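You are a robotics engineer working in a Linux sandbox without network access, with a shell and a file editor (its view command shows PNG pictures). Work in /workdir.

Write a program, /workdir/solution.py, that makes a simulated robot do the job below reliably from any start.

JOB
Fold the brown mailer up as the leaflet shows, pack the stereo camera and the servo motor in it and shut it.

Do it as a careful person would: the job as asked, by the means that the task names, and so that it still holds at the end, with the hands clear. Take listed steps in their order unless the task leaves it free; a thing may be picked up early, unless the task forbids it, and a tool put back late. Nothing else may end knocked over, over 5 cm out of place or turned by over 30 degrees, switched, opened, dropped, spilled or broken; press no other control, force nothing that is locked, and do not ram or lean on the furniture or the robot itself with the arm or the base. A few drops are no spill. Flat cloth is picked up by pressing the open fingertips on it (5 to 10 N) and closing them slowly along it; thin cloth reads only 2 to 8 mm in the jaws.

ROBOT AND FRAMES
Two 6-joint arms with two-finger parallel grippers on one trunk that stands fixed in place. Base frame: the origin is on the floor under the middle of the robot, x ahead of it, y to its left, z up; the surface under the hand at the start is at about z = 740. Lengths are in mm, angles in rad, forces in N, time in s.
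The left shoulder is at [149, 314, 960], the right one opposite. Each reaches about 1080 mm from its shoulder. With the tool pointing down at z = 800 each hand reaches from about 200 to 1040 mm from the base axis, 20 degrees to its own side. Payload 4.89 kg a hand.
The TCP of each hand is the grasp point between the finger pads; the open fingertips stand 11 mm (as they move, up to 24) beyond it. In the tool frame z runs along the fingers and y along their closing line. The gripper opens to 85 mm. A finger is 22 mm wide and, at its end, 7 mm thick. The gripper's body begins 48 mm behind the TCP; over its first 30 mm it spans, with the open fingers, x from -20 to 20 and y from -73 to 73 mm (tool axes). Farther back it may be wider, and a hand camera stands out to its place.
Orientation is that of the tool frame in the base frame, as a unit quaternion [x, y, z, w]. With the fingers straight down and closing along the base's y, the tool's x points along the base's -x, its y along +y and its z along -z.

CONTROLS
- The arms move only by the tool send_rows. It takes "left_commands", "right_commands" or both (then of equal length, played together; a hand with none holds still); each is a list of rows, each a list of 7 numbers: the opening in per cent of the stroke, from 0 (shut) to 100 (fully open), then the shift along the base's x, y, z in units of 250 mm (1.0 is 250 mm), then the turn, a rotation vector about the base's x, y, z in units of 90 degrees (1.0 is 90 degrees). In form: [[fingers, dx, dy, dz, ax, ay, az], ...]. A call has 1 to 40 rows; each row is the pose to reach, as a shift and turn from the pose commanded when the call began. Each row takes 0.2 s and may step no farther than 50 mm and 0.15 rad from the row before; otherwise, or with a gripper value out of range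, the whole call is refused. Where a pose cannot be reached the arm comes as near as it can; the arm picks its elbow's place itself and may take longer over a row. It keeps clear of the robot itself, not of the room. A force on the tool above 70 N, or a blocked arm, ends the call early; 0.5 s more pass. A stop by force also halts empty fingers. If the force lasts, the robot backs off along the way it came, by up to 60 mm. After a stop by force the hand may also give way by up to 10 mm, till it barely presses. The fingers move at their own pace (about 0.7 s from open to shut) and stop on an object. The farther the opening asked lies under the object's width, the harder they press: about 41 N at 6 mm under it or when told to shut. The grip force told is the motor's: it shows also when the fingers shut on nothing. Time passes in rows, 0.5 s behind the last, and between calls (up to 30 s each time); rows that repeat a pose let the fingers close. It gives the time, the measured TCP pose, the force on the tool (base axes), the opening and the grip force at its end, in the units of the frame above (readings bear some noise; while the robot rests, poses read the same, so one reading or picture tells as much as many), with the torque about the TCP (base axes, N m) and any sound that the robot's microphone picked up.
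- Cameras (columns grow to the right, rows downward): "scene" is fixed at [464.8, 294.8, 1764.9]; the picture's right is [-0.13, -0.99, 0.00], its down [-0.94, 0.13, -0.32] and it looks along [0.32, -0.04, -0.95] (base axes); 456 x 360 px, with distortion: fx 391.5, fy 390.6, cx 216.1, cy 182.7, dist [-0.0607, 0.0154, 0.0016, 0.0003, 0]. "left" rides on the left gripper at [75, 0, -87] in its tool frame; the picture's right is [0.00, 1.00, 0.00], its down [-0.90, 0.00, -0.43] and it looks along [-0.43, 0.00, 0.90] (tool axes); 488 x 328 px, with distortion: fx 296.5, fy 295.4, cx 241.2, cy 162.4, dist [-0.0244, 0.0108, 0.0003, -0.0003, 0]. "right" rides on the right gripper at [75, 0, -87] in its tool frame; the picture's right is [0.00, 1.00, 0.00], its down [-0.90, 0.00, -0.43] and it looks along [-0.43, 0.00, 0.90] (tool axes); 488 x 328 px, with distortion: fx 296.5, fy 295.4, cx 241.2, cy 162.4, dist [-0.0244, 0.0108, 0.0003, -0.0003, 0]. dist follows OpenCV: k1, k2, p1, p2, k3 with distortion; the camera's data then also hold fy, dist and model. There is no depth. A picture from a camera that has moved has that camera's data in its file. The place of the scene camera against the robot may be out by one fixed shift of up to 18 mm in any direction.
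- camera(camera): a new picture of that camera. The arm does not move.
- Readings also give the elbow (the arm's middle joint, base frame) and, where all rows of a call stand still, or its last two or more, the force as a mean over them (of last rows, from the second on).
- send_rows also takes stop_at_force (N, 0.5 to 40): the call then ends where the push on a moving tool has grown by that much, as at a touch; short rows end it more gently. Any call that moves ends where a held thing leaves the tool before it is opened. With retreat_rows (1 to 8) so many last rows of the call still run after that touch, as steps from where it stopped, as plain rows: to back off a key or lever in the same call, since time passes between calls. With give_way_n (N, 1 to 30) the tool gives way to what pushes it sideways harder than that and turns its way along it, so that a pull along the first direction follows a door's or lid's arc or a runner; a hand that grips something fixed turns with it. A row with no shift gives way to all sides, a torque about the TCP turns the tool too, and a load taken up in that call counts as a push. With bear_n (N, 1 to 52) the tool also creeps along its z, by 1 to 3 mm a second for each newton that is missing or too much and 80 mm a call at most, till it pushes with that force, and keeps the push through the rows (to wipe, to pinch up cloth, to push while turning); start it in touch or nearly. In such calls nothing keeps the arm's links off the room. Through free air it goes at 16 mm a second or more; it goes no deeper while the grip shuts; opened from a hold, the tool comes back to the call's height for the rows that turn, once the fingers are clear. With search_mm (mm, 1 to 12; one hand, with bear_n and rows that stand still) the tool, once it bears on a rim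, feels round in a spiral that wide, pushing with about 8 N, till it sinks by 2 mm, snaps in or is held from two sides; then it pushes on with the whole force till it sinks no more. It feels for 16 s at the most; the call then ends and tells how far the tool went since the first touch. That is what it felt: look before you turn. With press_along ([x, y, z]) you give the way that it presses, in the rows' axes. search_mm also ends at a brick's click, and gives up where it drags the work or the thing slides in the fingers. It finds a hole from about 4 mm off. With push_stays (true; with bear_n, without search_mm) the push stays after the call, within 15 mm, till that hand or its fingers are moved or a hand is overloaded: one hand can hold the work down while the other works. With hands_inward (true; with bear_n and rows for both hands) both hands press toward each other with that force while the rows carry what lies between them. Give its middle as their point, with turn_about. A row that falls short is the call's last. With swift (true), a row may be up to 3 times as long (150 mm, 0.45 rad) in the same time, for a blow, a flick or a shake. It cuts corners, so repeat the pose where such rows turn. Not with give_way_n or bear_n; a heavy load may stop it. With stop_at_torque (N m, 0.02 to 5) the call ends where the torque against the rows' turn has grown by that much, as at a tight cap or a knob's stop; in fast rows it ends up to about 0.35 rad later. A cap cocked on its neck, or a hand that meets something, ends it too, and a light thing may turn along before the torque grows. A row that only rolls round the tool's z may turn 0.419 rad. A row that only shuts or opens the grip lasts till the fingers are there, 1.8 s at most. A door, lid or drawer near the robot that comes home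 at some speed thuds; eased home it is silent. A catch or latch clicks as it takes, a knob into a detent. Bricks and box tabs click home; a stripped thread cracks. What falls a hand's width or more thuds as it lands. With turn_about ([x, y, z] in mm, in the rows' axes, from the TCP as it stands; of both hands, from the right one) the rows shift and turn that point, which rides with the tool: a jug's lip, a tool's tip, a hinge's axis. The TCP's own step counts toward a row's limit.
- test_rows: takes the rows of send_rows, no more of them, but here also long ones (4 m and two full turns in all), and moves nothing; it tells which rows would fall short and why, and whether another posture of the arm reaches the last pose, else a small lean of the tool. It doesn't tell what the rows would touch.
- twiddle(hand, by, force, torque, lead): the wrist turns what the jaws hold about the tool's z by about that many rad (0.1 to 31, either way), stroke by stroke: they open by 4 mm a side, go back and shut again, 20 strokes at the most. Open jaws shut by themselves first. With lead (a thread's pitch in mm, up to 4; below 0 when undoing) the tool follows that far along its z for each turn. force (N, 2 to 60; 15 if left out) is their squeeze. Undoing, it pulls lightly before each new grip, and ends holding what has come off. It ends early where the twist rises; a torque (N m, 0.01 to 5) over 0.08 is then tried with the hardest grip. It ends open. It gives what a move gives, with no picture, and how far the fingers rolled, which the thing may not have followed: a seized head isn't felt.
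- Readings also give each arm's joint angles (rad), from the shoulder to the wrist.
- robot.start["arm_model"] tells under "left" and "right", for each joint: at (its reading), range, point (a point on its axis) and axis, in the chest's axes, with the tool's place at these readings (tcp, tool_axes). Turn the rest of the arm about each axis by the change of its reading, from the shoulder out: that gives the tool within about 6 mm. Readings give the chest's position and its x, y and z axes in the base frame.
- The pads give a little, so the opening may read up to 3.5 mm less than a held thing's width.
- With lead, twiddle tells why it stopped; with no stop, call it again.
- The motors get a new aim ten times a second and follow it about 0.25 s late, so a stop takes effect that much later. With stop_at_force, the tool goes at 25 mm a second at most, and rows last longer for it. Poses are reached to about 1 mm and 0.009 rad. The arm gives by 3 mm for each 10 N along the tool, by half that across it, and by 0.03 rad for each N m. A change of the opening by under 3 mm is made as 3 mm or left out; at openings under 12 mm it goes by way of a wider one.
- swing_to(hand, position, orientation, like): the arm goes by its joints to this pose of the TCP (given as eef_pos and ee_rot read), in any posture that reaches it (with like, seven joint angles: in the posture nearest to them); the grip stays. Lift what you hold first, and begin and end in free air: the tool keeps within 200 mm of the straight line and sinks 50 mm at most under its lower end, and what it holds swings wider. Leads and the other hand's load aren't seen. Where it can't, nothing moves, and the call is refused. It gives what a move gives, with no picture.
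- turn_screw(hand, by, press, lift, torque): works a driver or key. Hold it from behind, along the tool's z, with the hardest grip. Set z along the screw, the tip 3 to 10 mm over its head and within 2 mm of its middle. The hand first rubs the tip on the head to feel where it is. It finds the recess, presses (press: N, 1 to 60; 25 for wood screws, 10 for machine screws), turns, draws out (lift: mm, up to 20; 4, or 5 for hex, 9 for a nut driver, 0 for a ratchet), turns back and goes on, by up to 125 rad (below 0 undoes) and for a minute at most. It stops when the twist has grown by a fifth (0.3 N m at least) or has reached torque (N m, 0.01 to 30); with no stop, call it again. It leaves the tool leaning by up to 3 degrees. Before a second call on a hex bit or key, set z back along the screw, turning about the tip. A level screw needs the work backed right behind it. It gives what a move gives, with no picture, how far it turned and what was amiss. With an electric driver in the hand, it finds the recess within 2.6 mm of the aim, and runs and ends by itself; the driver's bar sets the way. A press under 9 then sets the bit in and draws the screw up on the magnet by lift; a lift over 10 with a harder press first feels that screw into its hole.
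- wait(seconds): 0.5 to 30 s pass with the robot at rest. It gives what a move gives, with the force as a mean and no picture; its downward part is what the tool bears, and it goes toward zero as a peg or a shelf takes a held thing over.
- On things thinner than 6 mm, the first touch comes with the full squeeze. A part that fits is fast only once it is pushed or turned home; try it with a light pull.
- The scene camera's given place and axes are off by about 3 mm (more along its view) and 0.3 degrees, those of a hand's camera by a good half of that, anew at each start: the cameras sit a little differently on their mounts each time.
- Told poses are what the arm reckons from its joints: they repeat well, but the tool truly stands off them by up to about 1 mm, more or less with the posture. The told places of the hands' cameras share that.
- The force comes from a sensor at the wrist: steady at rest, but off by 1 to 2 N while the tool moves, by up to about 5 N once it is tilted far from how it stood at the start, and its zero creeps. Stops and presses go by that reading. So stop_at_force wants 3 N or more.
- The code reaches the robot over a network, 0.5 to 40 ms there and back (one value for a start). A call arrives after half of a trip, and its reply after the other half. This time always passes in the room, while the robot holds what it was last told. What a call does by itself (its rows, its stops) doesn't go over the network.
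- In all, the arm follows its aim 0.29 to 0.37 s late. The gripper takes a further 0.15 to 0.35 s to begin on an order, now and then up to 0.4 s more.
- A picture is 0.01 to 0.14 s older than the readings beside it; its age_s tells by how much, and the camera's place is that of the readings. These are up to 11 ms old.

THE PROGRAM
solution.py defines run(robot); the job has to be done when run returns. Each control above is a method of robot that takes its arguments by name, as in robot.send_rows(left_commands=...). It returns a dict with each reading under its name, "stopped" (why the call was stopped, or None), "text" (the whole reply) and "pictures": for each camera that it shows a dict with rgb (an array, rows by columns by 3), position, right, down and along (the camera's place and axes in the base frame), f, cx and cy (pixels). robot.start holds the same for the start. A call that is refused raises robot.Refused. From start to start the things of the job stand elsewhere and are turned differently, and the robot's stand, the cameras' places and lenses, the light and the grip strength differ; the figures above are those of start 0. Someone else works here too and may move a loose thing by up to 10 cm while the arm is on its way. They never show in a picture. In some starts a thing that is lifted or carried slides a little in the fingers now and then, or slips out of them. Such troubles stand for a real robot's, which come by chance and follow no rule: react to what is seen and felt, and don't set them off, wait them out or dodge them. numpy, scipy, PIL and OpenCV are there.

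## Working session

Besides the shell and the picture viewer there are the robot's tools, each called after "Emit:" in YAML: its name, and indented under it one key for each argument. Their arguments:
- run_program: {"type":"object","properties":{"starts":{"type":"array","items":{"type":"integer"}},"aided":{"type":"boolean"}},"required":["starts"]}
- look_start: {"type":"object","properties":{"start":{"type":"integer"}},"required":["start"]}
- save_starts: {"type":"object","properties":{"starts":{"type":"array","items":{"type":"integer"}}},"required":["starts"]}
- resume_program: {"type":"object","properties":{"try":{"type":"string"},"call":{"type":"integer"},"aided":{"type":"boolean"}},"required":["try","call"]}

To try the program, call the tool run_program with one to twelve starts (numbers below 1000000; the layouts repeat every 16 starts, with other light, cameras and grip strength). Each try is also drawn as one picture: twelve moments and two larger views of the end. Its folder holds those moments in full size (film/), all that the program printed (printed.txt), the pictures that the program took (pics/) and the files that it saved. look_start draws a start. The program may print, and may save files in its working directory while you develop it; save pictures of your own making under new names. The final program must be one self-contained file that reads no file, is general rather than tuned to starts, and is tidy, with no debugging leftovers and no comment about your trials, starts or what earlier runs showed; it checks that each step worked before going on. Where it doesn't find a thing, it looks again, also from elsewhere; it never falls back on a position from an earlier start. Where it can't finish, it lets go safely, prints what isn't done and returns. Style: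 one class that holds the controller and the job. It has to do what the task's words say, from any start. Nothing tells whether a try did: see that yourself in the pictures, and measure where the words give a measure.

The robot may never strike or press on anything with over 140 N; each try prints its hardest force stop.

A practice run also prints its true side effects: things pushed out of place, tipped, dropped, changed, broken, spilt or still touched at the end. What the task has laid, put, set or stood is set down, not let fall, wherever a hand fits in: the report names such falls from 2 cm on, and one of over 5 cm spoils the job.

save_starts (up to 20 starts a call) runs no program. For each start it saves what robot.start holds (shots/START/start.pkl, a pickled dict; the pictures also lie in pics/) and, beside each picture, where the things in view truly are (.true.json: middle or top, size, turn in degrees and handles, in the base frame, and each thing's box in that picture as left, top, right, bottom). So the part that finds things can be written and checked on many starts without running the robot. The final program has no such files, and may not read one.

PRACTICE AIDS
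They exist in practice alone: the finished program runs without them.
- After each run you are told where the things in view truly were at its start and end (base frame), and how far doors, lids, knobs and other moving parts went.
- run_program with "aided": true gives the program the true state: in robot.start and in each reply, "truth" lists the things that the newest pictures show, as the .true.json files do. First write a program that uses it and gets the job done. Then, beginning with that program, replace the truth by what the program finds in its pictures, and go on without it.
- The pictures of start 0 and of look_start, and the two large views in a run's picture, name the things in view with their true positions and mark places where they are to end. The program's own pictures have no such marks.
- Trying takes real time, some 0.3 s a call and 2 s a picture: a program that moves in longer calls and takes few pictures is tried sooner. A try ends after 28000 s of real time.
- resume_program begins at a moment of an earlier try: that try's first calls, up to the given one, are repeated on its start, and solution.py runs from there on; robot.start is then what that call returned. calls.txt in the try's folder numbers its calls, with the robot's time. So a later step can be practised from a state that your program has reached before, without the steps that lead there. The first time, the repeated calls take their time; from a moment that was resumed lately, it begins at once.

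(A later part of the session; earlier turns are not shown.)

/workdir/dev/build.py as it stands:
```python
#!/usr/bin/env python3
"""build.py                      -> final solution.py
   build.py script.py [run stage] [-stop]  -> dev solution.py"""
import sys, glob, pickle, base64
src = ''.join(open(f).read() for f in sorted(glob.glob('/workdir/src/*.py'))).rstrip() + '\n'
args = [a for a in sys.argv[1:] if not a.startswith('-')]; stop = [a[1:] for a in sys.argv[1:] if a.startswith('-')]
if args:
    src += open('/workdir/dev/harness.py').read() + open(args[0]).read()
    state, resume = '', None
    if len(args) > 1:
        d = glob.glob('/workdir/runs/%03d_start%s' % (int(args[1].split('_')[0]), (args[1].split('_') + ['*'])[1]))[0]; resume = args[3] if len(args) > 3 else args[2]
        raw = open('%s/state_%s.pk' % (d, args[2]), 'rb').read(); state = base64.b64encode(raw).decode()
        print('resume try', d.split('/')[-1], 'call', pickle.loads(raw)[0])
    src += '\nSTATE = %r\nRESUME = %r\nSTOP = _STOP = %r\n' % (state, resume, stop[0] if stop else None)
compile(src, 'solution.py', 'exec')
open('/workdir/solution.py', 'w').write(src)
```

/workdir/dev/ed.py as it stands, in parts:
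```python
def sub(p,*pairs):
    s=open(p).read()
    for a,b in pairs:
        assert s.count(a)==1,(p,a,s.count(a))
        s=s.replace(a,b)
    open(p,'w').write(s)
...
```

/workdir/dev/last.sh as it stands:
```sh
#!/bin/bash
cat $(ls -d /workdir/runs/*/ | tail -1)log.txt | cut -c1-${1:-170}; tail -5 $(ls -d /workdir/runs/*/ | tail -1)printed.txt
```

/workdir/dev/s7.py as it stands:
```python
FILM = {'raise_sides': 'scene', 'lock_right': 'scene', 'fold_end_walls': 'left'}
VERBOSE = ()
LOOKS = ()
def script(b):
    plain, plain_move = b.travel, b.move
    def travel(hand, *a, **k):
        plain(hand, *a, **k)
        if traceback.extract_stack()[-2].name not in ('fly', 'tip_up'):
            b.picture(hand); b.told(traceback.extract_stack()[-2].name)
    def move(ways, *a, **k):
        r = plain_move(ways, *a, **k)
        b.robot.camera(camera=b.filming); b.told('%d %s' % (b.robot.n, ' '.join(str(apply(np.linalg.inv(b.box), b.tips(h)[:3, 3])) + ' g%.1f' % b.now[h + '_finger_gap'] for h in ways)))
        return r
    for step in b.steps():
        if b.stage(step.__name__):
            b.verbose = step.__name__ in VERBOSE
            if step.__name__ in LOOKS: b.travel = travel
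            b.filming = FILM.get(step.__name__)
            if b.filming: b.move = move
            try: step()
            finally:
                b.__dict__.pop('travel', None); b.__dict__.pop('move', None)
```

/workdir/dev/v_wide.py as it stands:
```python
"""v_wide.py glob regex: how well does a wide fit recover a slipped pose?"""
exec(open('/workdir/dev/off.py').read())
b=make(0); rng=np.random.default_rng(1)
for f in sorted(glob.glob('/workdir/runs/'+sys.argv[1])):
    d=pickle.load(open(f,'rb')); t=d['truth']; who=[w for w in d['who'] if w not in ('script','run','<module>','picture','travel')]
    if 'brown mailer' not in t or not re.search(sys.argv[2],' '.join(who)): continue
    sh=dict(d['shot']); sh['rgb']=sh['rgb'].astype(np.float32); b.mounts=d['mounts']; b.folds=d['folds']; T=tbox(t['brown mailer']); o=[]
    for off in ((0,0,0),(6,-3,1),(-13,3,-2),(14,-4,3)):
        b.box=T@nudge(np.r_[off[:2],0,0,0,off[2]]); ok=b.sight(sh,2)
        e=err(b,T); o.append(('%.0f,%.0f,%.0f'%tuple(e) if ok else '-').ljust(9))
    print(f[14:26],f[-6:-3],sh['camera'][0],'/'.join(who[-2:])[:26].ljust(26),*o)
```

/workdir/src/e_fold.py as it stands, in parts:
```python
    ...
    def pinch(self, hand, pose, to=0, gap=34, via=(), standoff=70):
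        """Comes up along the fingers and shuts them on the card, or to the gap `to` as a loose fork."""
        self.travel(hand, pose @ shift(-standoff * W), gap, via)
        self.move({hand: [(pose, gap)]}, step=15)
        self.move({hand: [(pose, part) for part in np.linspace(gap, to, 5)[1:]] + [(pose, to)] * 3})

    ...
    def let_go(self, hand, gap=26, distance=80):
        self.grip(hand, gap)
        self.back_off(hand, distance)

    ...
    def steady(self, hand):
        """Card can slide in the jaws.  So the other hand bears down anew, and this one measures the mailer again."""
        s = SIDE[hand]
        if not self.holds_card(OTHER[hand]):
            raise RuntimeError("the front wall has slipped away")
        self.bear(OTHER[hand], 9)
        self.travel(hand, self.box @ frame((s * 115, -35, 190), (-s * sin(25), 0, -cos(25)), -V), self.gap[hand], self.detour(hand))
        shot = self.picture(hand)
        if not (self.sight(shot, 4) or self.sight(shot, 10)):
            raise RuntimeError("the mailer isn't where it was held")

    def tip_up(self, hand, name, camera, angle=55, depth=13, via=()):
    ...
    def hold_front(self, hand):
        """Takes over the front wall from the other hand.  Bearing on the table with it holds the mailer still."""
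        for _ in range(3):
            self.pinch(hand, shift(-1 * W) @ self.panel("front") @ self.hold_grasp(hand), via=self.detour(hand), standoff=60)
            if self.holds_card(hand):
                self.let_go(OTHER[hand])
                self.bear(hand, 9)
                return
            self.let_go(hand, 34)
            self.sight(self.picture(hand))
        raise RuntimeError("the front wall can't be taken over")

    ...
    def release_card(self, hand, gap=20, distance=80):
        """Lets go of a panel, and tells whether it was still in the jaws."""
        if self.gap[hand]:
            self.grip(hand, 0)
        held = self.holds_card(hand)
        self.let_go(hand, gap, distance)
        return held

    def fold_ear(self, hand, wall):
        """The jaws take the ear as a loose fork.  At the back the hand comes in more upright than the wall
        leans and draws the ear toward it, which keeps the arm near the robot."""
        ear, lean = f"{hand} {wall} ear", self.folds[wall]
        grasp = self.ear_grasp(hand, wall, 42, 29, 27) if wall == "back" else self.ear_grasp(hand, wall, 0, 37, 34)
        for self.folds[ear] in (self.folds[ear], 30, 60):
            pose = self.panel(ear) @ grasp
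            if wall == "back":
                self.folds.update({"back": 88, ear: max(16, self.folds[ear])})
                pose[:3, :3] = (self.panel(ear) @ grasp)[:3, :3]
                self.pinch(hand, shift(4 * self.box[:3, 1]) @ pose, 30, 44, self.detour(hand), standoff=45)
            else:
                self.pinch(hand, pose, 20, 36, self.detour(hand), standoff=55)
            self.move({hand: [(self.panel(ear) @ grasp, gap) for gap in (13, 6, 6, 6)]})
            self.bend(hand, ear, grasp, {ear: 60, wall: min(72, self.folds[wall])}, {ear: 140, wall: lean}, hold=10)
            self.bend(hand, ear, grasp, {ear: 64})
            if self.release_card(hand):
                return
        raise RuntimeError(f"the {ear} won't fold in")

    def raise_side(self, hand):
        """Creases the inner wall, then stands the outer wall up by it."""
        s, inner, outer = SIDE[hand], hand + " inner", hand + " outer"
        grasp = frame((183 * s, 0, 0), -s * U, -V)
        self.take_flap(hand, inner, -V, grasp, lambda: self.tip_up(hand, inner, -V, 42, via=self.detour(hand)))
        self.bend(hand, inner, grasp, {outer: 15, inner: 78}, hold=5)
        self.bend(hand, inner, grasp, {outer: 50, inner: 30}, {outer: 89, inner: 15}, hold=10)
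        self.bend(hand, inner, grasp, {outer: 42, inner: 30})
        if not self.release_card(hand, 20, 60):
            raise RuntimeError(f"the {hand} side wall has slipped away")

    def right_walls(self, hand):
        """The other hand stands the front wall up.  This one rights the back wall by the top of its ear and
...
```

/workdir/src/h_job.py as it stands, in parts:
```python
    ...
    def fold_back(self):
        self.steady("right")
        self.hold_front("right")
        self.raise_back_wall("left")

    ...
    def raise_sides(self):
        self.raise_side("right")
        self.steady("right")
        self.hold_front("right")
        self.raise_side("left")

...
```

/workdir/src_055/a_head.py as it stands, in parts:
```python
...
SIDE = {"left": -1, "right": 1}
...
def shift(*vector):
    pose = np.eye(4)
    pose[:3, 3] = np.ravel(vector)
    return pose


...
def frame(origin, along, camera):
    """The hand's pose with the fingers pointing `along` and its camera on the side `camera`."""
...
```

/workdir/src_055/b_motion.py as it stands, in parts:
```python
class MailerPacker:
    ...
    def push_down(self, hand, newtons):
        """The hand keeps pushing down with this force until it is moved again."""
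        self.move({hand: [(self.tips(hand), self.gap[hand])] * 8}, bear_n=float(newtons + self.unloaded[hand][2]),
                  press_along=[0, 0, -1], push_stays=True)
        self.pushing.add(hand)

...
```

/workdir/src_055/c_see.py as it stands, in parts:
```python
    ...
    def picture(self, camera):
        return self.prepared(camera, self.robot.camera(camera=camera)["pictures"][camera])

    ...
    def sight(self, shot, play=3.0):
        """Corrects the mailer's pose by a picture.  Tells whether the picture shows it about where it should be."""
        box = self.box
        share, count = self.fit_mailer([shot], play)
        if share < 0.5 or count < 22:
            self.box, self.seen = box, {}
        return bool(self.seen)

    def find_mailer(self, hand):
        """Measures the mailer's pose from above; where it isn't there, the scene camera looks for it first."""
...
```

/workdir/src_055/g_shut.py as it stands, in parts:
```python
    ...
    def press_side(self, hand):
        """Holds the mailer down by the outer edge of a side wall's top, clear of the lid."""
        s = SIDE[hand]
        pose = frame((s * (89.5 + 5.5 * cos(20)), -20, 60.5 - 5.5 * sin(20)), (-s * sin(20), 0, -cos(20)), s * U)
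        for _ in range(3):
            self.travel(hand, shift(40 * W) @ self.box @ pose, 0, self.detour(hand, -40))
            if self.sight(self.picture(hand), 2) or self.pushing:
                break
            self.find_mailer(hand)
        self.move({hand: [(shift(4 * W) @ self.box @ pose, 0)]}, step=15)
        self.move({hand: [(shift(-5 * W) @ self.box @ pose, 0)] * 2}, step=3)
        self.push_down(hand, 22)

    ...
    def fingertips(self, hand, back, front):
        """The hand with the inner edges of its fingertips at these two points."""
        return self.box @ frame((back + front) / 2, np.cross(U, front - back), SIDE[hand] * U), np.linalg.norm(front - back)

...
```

```bash
cd /workdir && dev/last.sh 170 | sed 's/  */ /g'
```

```text
== lock_right call 163 t 412
 fit166 steady l 0.76/133 moved [0. 0.4 0.4] err [ 2.2 0.4 -0.2] |lfe75 rbe75 rfe74
push 174 o38 t0 inan f90.2 b92.5 d [-1.1 -0.4] -1 L[-1. -3. 17.] g12.7/0 R[-3. 4. 2.] g2.9/37
 fit178 roll_side r 0.69/143 moved [-0. -1. -0.8] err [ 1.1 -0.6 -0. ] l0/-5 |
roll 182 o86 t10 i65 fnan bnan d [-1.1 0.6] 0 L[-1. -1. 15.] g13.3/0 R[0. 0. 2.] g38.0/0
roll 186 o90 t10 i141 fnan b91.7 d [-1.1 1.6] 0 L[-1. -2. 16.] g12.7/0 R[-0. -1. 2.] g33.5/1
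roll 190 o90 t10 i141 fnan b86.8 d [-0.1 1.6] 0 L[ 0. 0. -1.] g12.7/0 R[ 0. -1. 1.] g33.5/1
roll 194 o90 t49 i125 fnan b86.5 d [-2.1 0.6] 1 L[-0. 0. -1.] g12.7/0 R[-1. -1. 4.] g13.7/6
seat 198 o90 t57 i122 fnan b86.6 d [-0.1 0.6] 0 L[-0. 1. -0.] g12.7/0 R[-1. -0. 4.] g9.2/40
 [199] heard: click, click
seat 202 o90 t93 i86 fnan b86.8 d [0.9 0.6] 0 L[-0. 0. -1.] g12.7/0 R[ 0. -1. -1.] g21.2/0
seat 206 o90 t93 i88 fnan b86.8 d [0.9 1.6] 0 L[-0. 0. -1.] g12.7/0 R[1. 1. 4.] g9.6/43
== lock_left call 206 t 465
```

```bash
cd /workdir && for s in 31 25; do grep -A40 '== shut' runs/055_start$s/log.txt | sed 's/  */ /g; s/l[a-z]*[0-9]* l[a-z][a-z]*[0-9]* //' | sed -E 's/ (lbe|lfe|li|lo|lt|rbe|rfe|ri|ro|rt)-?[0-9]+//g' | cut -c1-170; done
```

```text
== shut call 279 t 702
 T 281 [-25. 54. 239.] g34.3 b89 f89 rw94 | d [ 0.8 -0.7] 0 z741 tilt0 R[ 0. -2. 24.] g0.0/12
 T 283 [-25. 54. 194.] g34.3 b89 f89 rw94 | d [ 0.8 -0.7] 0 z741 tilt0 R[ 1. -2. 23.] g0.0/12
 T 285 [-25. 54. 194.] g3.1 b89 f89 rw94 | d [ 0.8 -0.7] 0 z741 tilt0 R[ 1. -2. 23.] g0.0/12
 T 287 [-25. 71. 167.6] g3.1 b84 f89 l-17 rw94 t85 | d [0.8 0.3] 0 z741 tilt0 L[-3. -3. 1.] g3.1/17 R[ 0. -0. 22.] g0.0/12
 T 289 [-25. 42.7 185.8] g3.1 b89 f89 l-4 rw94 t47 | d [0.8 0.3] 0 z741 tilt0 L[-1. -1. 0.] g3.1/17 R[ 2. -1. 22.] g0.0/12
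 T 291 [-25. 42.7 185.8] g20.0 b89 f89 l-4 rw94 t44 | d [0.8 0.3] 0 z741 tilt0 L[-2. -1. -1.] g20.0/0 R[ 2. -1. 23.] g0.0/12
 T 293 [-25. 12.6 219.2] g20.0 b89 f89 l-4 rw94 t44 | d [0.8 0.3] 0 z741 tilt0 L[-2. -1. -1.] g20.0/0 R[ 2. -1. 22.] g0.0/12
 T 295 [ 0. 63.8 216.7] g60.1 b89 f89 l-4 rw94 t44 | d [0.8 0.3] 0 z741 tilt0 R[ 1. -1. 22.] g0.0/12
 T 297 [ 0. 63.8 186.7] g60.1 b89 f89 l-4 rw94 t44 | d [0.8 0.3] 0 z741 tilt0 R[ 2. -1. 23.] g0.0/12
 T 299 [ 0. 36.4 133. ] g44.7 b89 f89 rw94 t116 | d [-0.1 0.4] 0 z741 tilt0 L[-0. 0. 4.] g44.7/1 R[ 2. -0. 22.] g0.0/12
 T 301 [ 0. -18.9 103. ] g32.0 b91 f89 l44 rw94 t127 | d [-2.4 -5.5] 3 z743 tilt1 L[-2. 3. -0.] g32.0/5 R[ 0. -2. 21.] g0.0/12
 T 303 [ 0. -34.2 74.5] g36.9 f89 lw94 l65 rw94 t113 | d [-2.4 -5.5] 3 z741 tilt0 L[-2. -3. 2.] g36.9/3 R[ 1. -2. 23.] g0.0/12
 T 305 [ 0. -52.2 64.3] g54.9 f89 lw94 l87 rw94 t92 | d [-2.4 -5.5] 3 z741 tilt0 L[-0. 0. 2.] g54.9/0 R[ 0. -1. 23.] g0.0/12
 T 307 [ 0. -40. 78.5] g0.0 f89 lw94 l87 rw94 t92 | d [-2.4 -5.5] 3 z741 tilt0 R[ 0. -1. 23.] g0.0/12
 T 309 [ 0. -40. 55.5] g0.0 f89 lw94 l91 rw94 t88 | d [-2.4 -5.5] 3 z741 tilt0 L[-1. 1. 2.] g0.0/16 R[ 0. -1. 23.] g0.0/12
 T 311 [ 0. -40. 120.5] g0.0 b91 f89 l91 rw94 t88 | d [-2.4 -5.5] 3 z741 tilt0 R[ 0. -1. 23.] g0.0/12
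 T 313 [123.7 -22.7 121.7] g0.0 f89 lw94 l91 rw94 t88 | d [-2.4 -5.5] 3 z741 tilt0 
 T 315 [498.1 -89.1 348.5] g85.3 b91 f89 lw94 l91 rw94 t88 | d [-2.4 -5.5] 3 z741 tilt0 
 T 317 [-10.7 30.2 160.5] g85.3 b91 f89 lw94 l91 rw94 t88 | d [-2.4 -5.5] 3 z741 tilt0 
 fit318 shut l 0.90/209 moved [-1.4 -5.3 2.9] err [ 1. 0.2 -0.3] l86/91 |
== end call 318 t 761
== shut call 276 t 696
 T 278 [-25. 54. 239.] g34.0 b90 f89 rw93 | d [-0.3 -1.3] 0 z741 tilt0 R[-1. -1. 21.] g0.0/20
 T 280 [-25. 54. 194.] g34.0 b90 f89 rw93 | d [-0.3 -1.3] 0 z741 tilt0 R[-1. -2. 22.] g0.0/20
 T 282 [-25. 54. 194.] g2.8 b90 f89 rw93 | d [-0.3 -1.3] 0 z741 tilt0 R[-1. -2. 22.] g0.0/20
 T 284 [-25. 71. 167.6] g3.2 b84 f89 l-15 rw93 t84 | d [-0.2 -0.3] -1 z741 tilt0 L[ 1. -2. 3.] g3.2/25 R[-1. -0. 24.] g0.0/20
 T 286 [-25. 42.7 185.8] g3.2 b88 f89 l-3 rw93 t46 | d [-0.2 -0.3] -1 z741 tilt0 R[ 0. -2. 24.] g0.0/20
 T 288 [-25. 42.7 185.8] g20.0 b89 f89 l-3 rw93 t43 | d [-0.2 -0.3] -1 z741 tilt0 R[-1. -0. 23.] g0.0/20
 T 290 [-25. 12.6 219.2] g20.0 b89 f89 l-3 rw93 t43 | d [-0.2 -0.3] -1 z741 tilt0 L[ 1. 1. -1.] g20.0/0 R[-0. 0. 23.] g0.0/20
 T 292 [ 0. 63.8 216.7] g60.0 b89 f89 l-3 rw93 t43 | d [-0.2 -0.3] -1 z741 tilt0 L[-0. 1. -1.] g60.0/0 R[-0. -1. 24.] g0.0/20
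 T 294 [ 0. 63.8 186.7] g60.0 b89 f89 l-3 rw93 t43 | d [-0.2 -0.3] -1 z741 tilt0 L[-0. 2. -0.] g60.0/0 R[-0. -0. 24.] g0.0/20
 T 296 [ 0. 36.4 133. ] g44.8 b90 f89 rw93 t117 | d [-0.2 -0.3] -1 z741 tilt0 L[0. 1. 3.] g44.8/2 R[-1. -0. 23.] g0.0/20
 T 298 [ 0. -18.9 103. ] g32.4 b91 f89 l45 rw93 t126 | d [-2.3 -4.3] 2 z743 tilt1 L[-1. 4. 0.] g32.4/5 R[-1. -1. 22.] g0.0/20
 T 300 [ 0. -34.2 74.5] g37.2 f89 lw95 l67 rw93 t111 | d [-2.3 -5.3] 2 z741 tilt0 L[ 1. -1. 3.] g37.2/4 R[-1. -1. 22.] g0.0/20
 T 302 [ 0. -52.2 64.3] g55.2 f89 lw95 l88 rw93 t91 | d [-2.3 -5.3] 2 z741 tilt0 L[0. 1. 2.] g55.2/0 R[-1. -1. 23.] g0.0/20
 T 304 [ 0. -40. 78.5] g0.0 f89 lw95 l88 rw93 t91 | d [-2.3 -5.3] 2 z741 tilt0 R[-1. -1. 23.] g0.0/20
 T 306 [ 0. -40. 55.5] g0.0 f89 lw95 l91 rw93 t88 | d [-2.3 -5.3] 2 z741 tilt0 L[-0. 1. 2.] g0.0/24 R[-1. -1. 23.] g0.0/20
 T 308 [ 0. -40. 120.5] g0.0 b91 f89 l91 rw93 t88 | d [-2.3 -5.3] 2 z741 tilt0 R[-1. -1. 22.] g0.0/20
 T 310 [122.8 -24.2 121.3] g0.0 f89 lw95 l91 rw93 t88 | d [-2.3 -5.3] 2 z741 tilt0 R[-2. -0. 0.] g0.0/19
 T 312 [ 561.4 -161.6 348.5] g85.2 b91 f89 lw95 l91 rw93 t88 | d [-2.3 -5.3] 2 z741 tilt0 R[-1. 0. -0.] g85.2/0
 T 314 [-10.7 30.2 160.5] g85.2 b91 f89 lw95 l91 rw93 t88 | d [-2.3 -5.3] 2 z741 tilt0 R[-1. 0. -0.] g85.2/0
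 fit315 shut l 0.90/208 moved [-2.2 -4.1 2.1] err [ 0.2 1.2 -0. ] l86/91 |
== end call 315 t 758
```

```bash
cd /workdir && python3 - <<'EOF'
exec(open('dev/ed.py').read())
p='src/e_fold.py'
sub(p,('''        shot = self.picture(hand)
        if not (self.sight(shot, 4) or self.sight(shot, 10)):
            raise RuntimeError("the mailer isn't where it was held")
''','''        if not self.sight(self.picture(hand), 6):
            self.find_mailer(hand)
        if self.folds["back"]:
            self.folds["back"] = self.seen.get("back", self.folds["back"])
'''),
('''        for _ in range(3):
            self.pinch(hand, shift(-1 * W)''','''        for _ in range(3):
            self.steady(hand)
            self.pinch(hand, shift(-1 * W)'''),
('''            self.let_go(hand, 34)
            self.sight(self.picture(hand))
''','''            self.let_go(hand, 34)
'''),
('''            if self.release_card(hand):
                return
''','''            if self.release_card(hand):
                return
            self.steady(hand)
'''),
('''            raise RuntimeError(f"the {hand} side wall has slipped away")
''','''            raise RuntimeError(f"the {hand} side wall has slipped away")
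        self.folds.update({hand + " front ear": 75, hand + " back ear": 75})
'''))
sub('src/h_job.py',('''        self.steady("right")
        self.hold_front("right")
        self.raise_back_wall''','''        self.hold_front("right")
        self.raise_back_wall'''),
('''        self.raise_side("right")
        self.steady("right")
''','''        self.steady("right")
        self.raise_side("right")
'''))
sub('src/g_shut.py',('self.push_down(hand, 22)','self.push_down(hand, 27)'),
('self.box @ frame((back + front) / 2, ','self.box @ frame((back + front) / 2 - 15 * SIDE[hand] * U, '))
EOF
sed -i 's/b.box=T@nudge(np.r_\[off\[:2\],0,0,0,off\[2\]\]); ok=b.sight(sh,2)/b.box=T@nudge(np.r_[off[:2],0,0,0,off[2]]); ok=b.sight(sh,float(sys.argv[3]))/; s/(14,-4,3))/(14,-4,3),(-22,6,5),(20,8,-5))/' dev/v_wide.py; for p in 4 6 9; do python3 dev/v_wide.py '06*/look_*' steady $p; done
```

```text
061_start19/ 069 r fold_back/steady           -1,-1,-0  -1,-1,-0  -1,-1,-0  -1,-1,-0  -1,-1,-0  -        
061_start19/ 097 l steady                     1,1,0     1,1,0     0,1,0     1,1,0     -         1,1,0    
062_start30/ 169 l lock_right/steady          2,0,-0    2,0,-0    2,1,-0    2,0,-0    -1,0,-0   -        
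063_start4/l 166 l lock_right/steady          2,0,-0    2,0,-0    2,1,-0    3,0,-0    -         -        
061_start19/ 069 r fold_back/steady           -1,-1,-0  -1,-1,-0  -1,-1,-0  -1,-1,-0  -1,-1,-0  -1,-1,-0 
061_start19/ 097 l steady                     1,1,0     1,1,0     0,1,0     1,1,0     0,1,0     1,1,0    
062_start30/ 169 l lock_right/steady          2,0,-0    2,0,-0    2,0,-0    2,0,-0    2,1,-0    2,0,-0   
063_start4/l 166 l lock_right/steady          2,0,-0    2,0,-0    2,0,-0    2,0,-0    2,0,-0    2,0,-0   
061_start19/ 069 r fold_back/steady           -1,-1,-0  -1,-1,-0  -1,-1,-0  -1,-1,-0  -1,-1,-0  -1,-1,-0 
061_start19/ 097 l steady                     1,1,0     1,1,0     1,1,0     1,1,0     0,1,0     1,1,0    
062_start30/ 169 l lock_right/steady          2,0,-0    2,0,-0    2,0,-0    2,0,-0    2,0,-0    2,0,-0   
063_start4/l 166 l lock_right/steady          2,0,-0    2,0,-0    2,0,-0    2,0,-0    2,1,-0    2,0,-0   
```

```bash
cd /workdir && sed -i "1s/.*/FILM = {}/" dev/s7.py && python3 dev/build.py dev/s7.py
```

```text
(no output)
```

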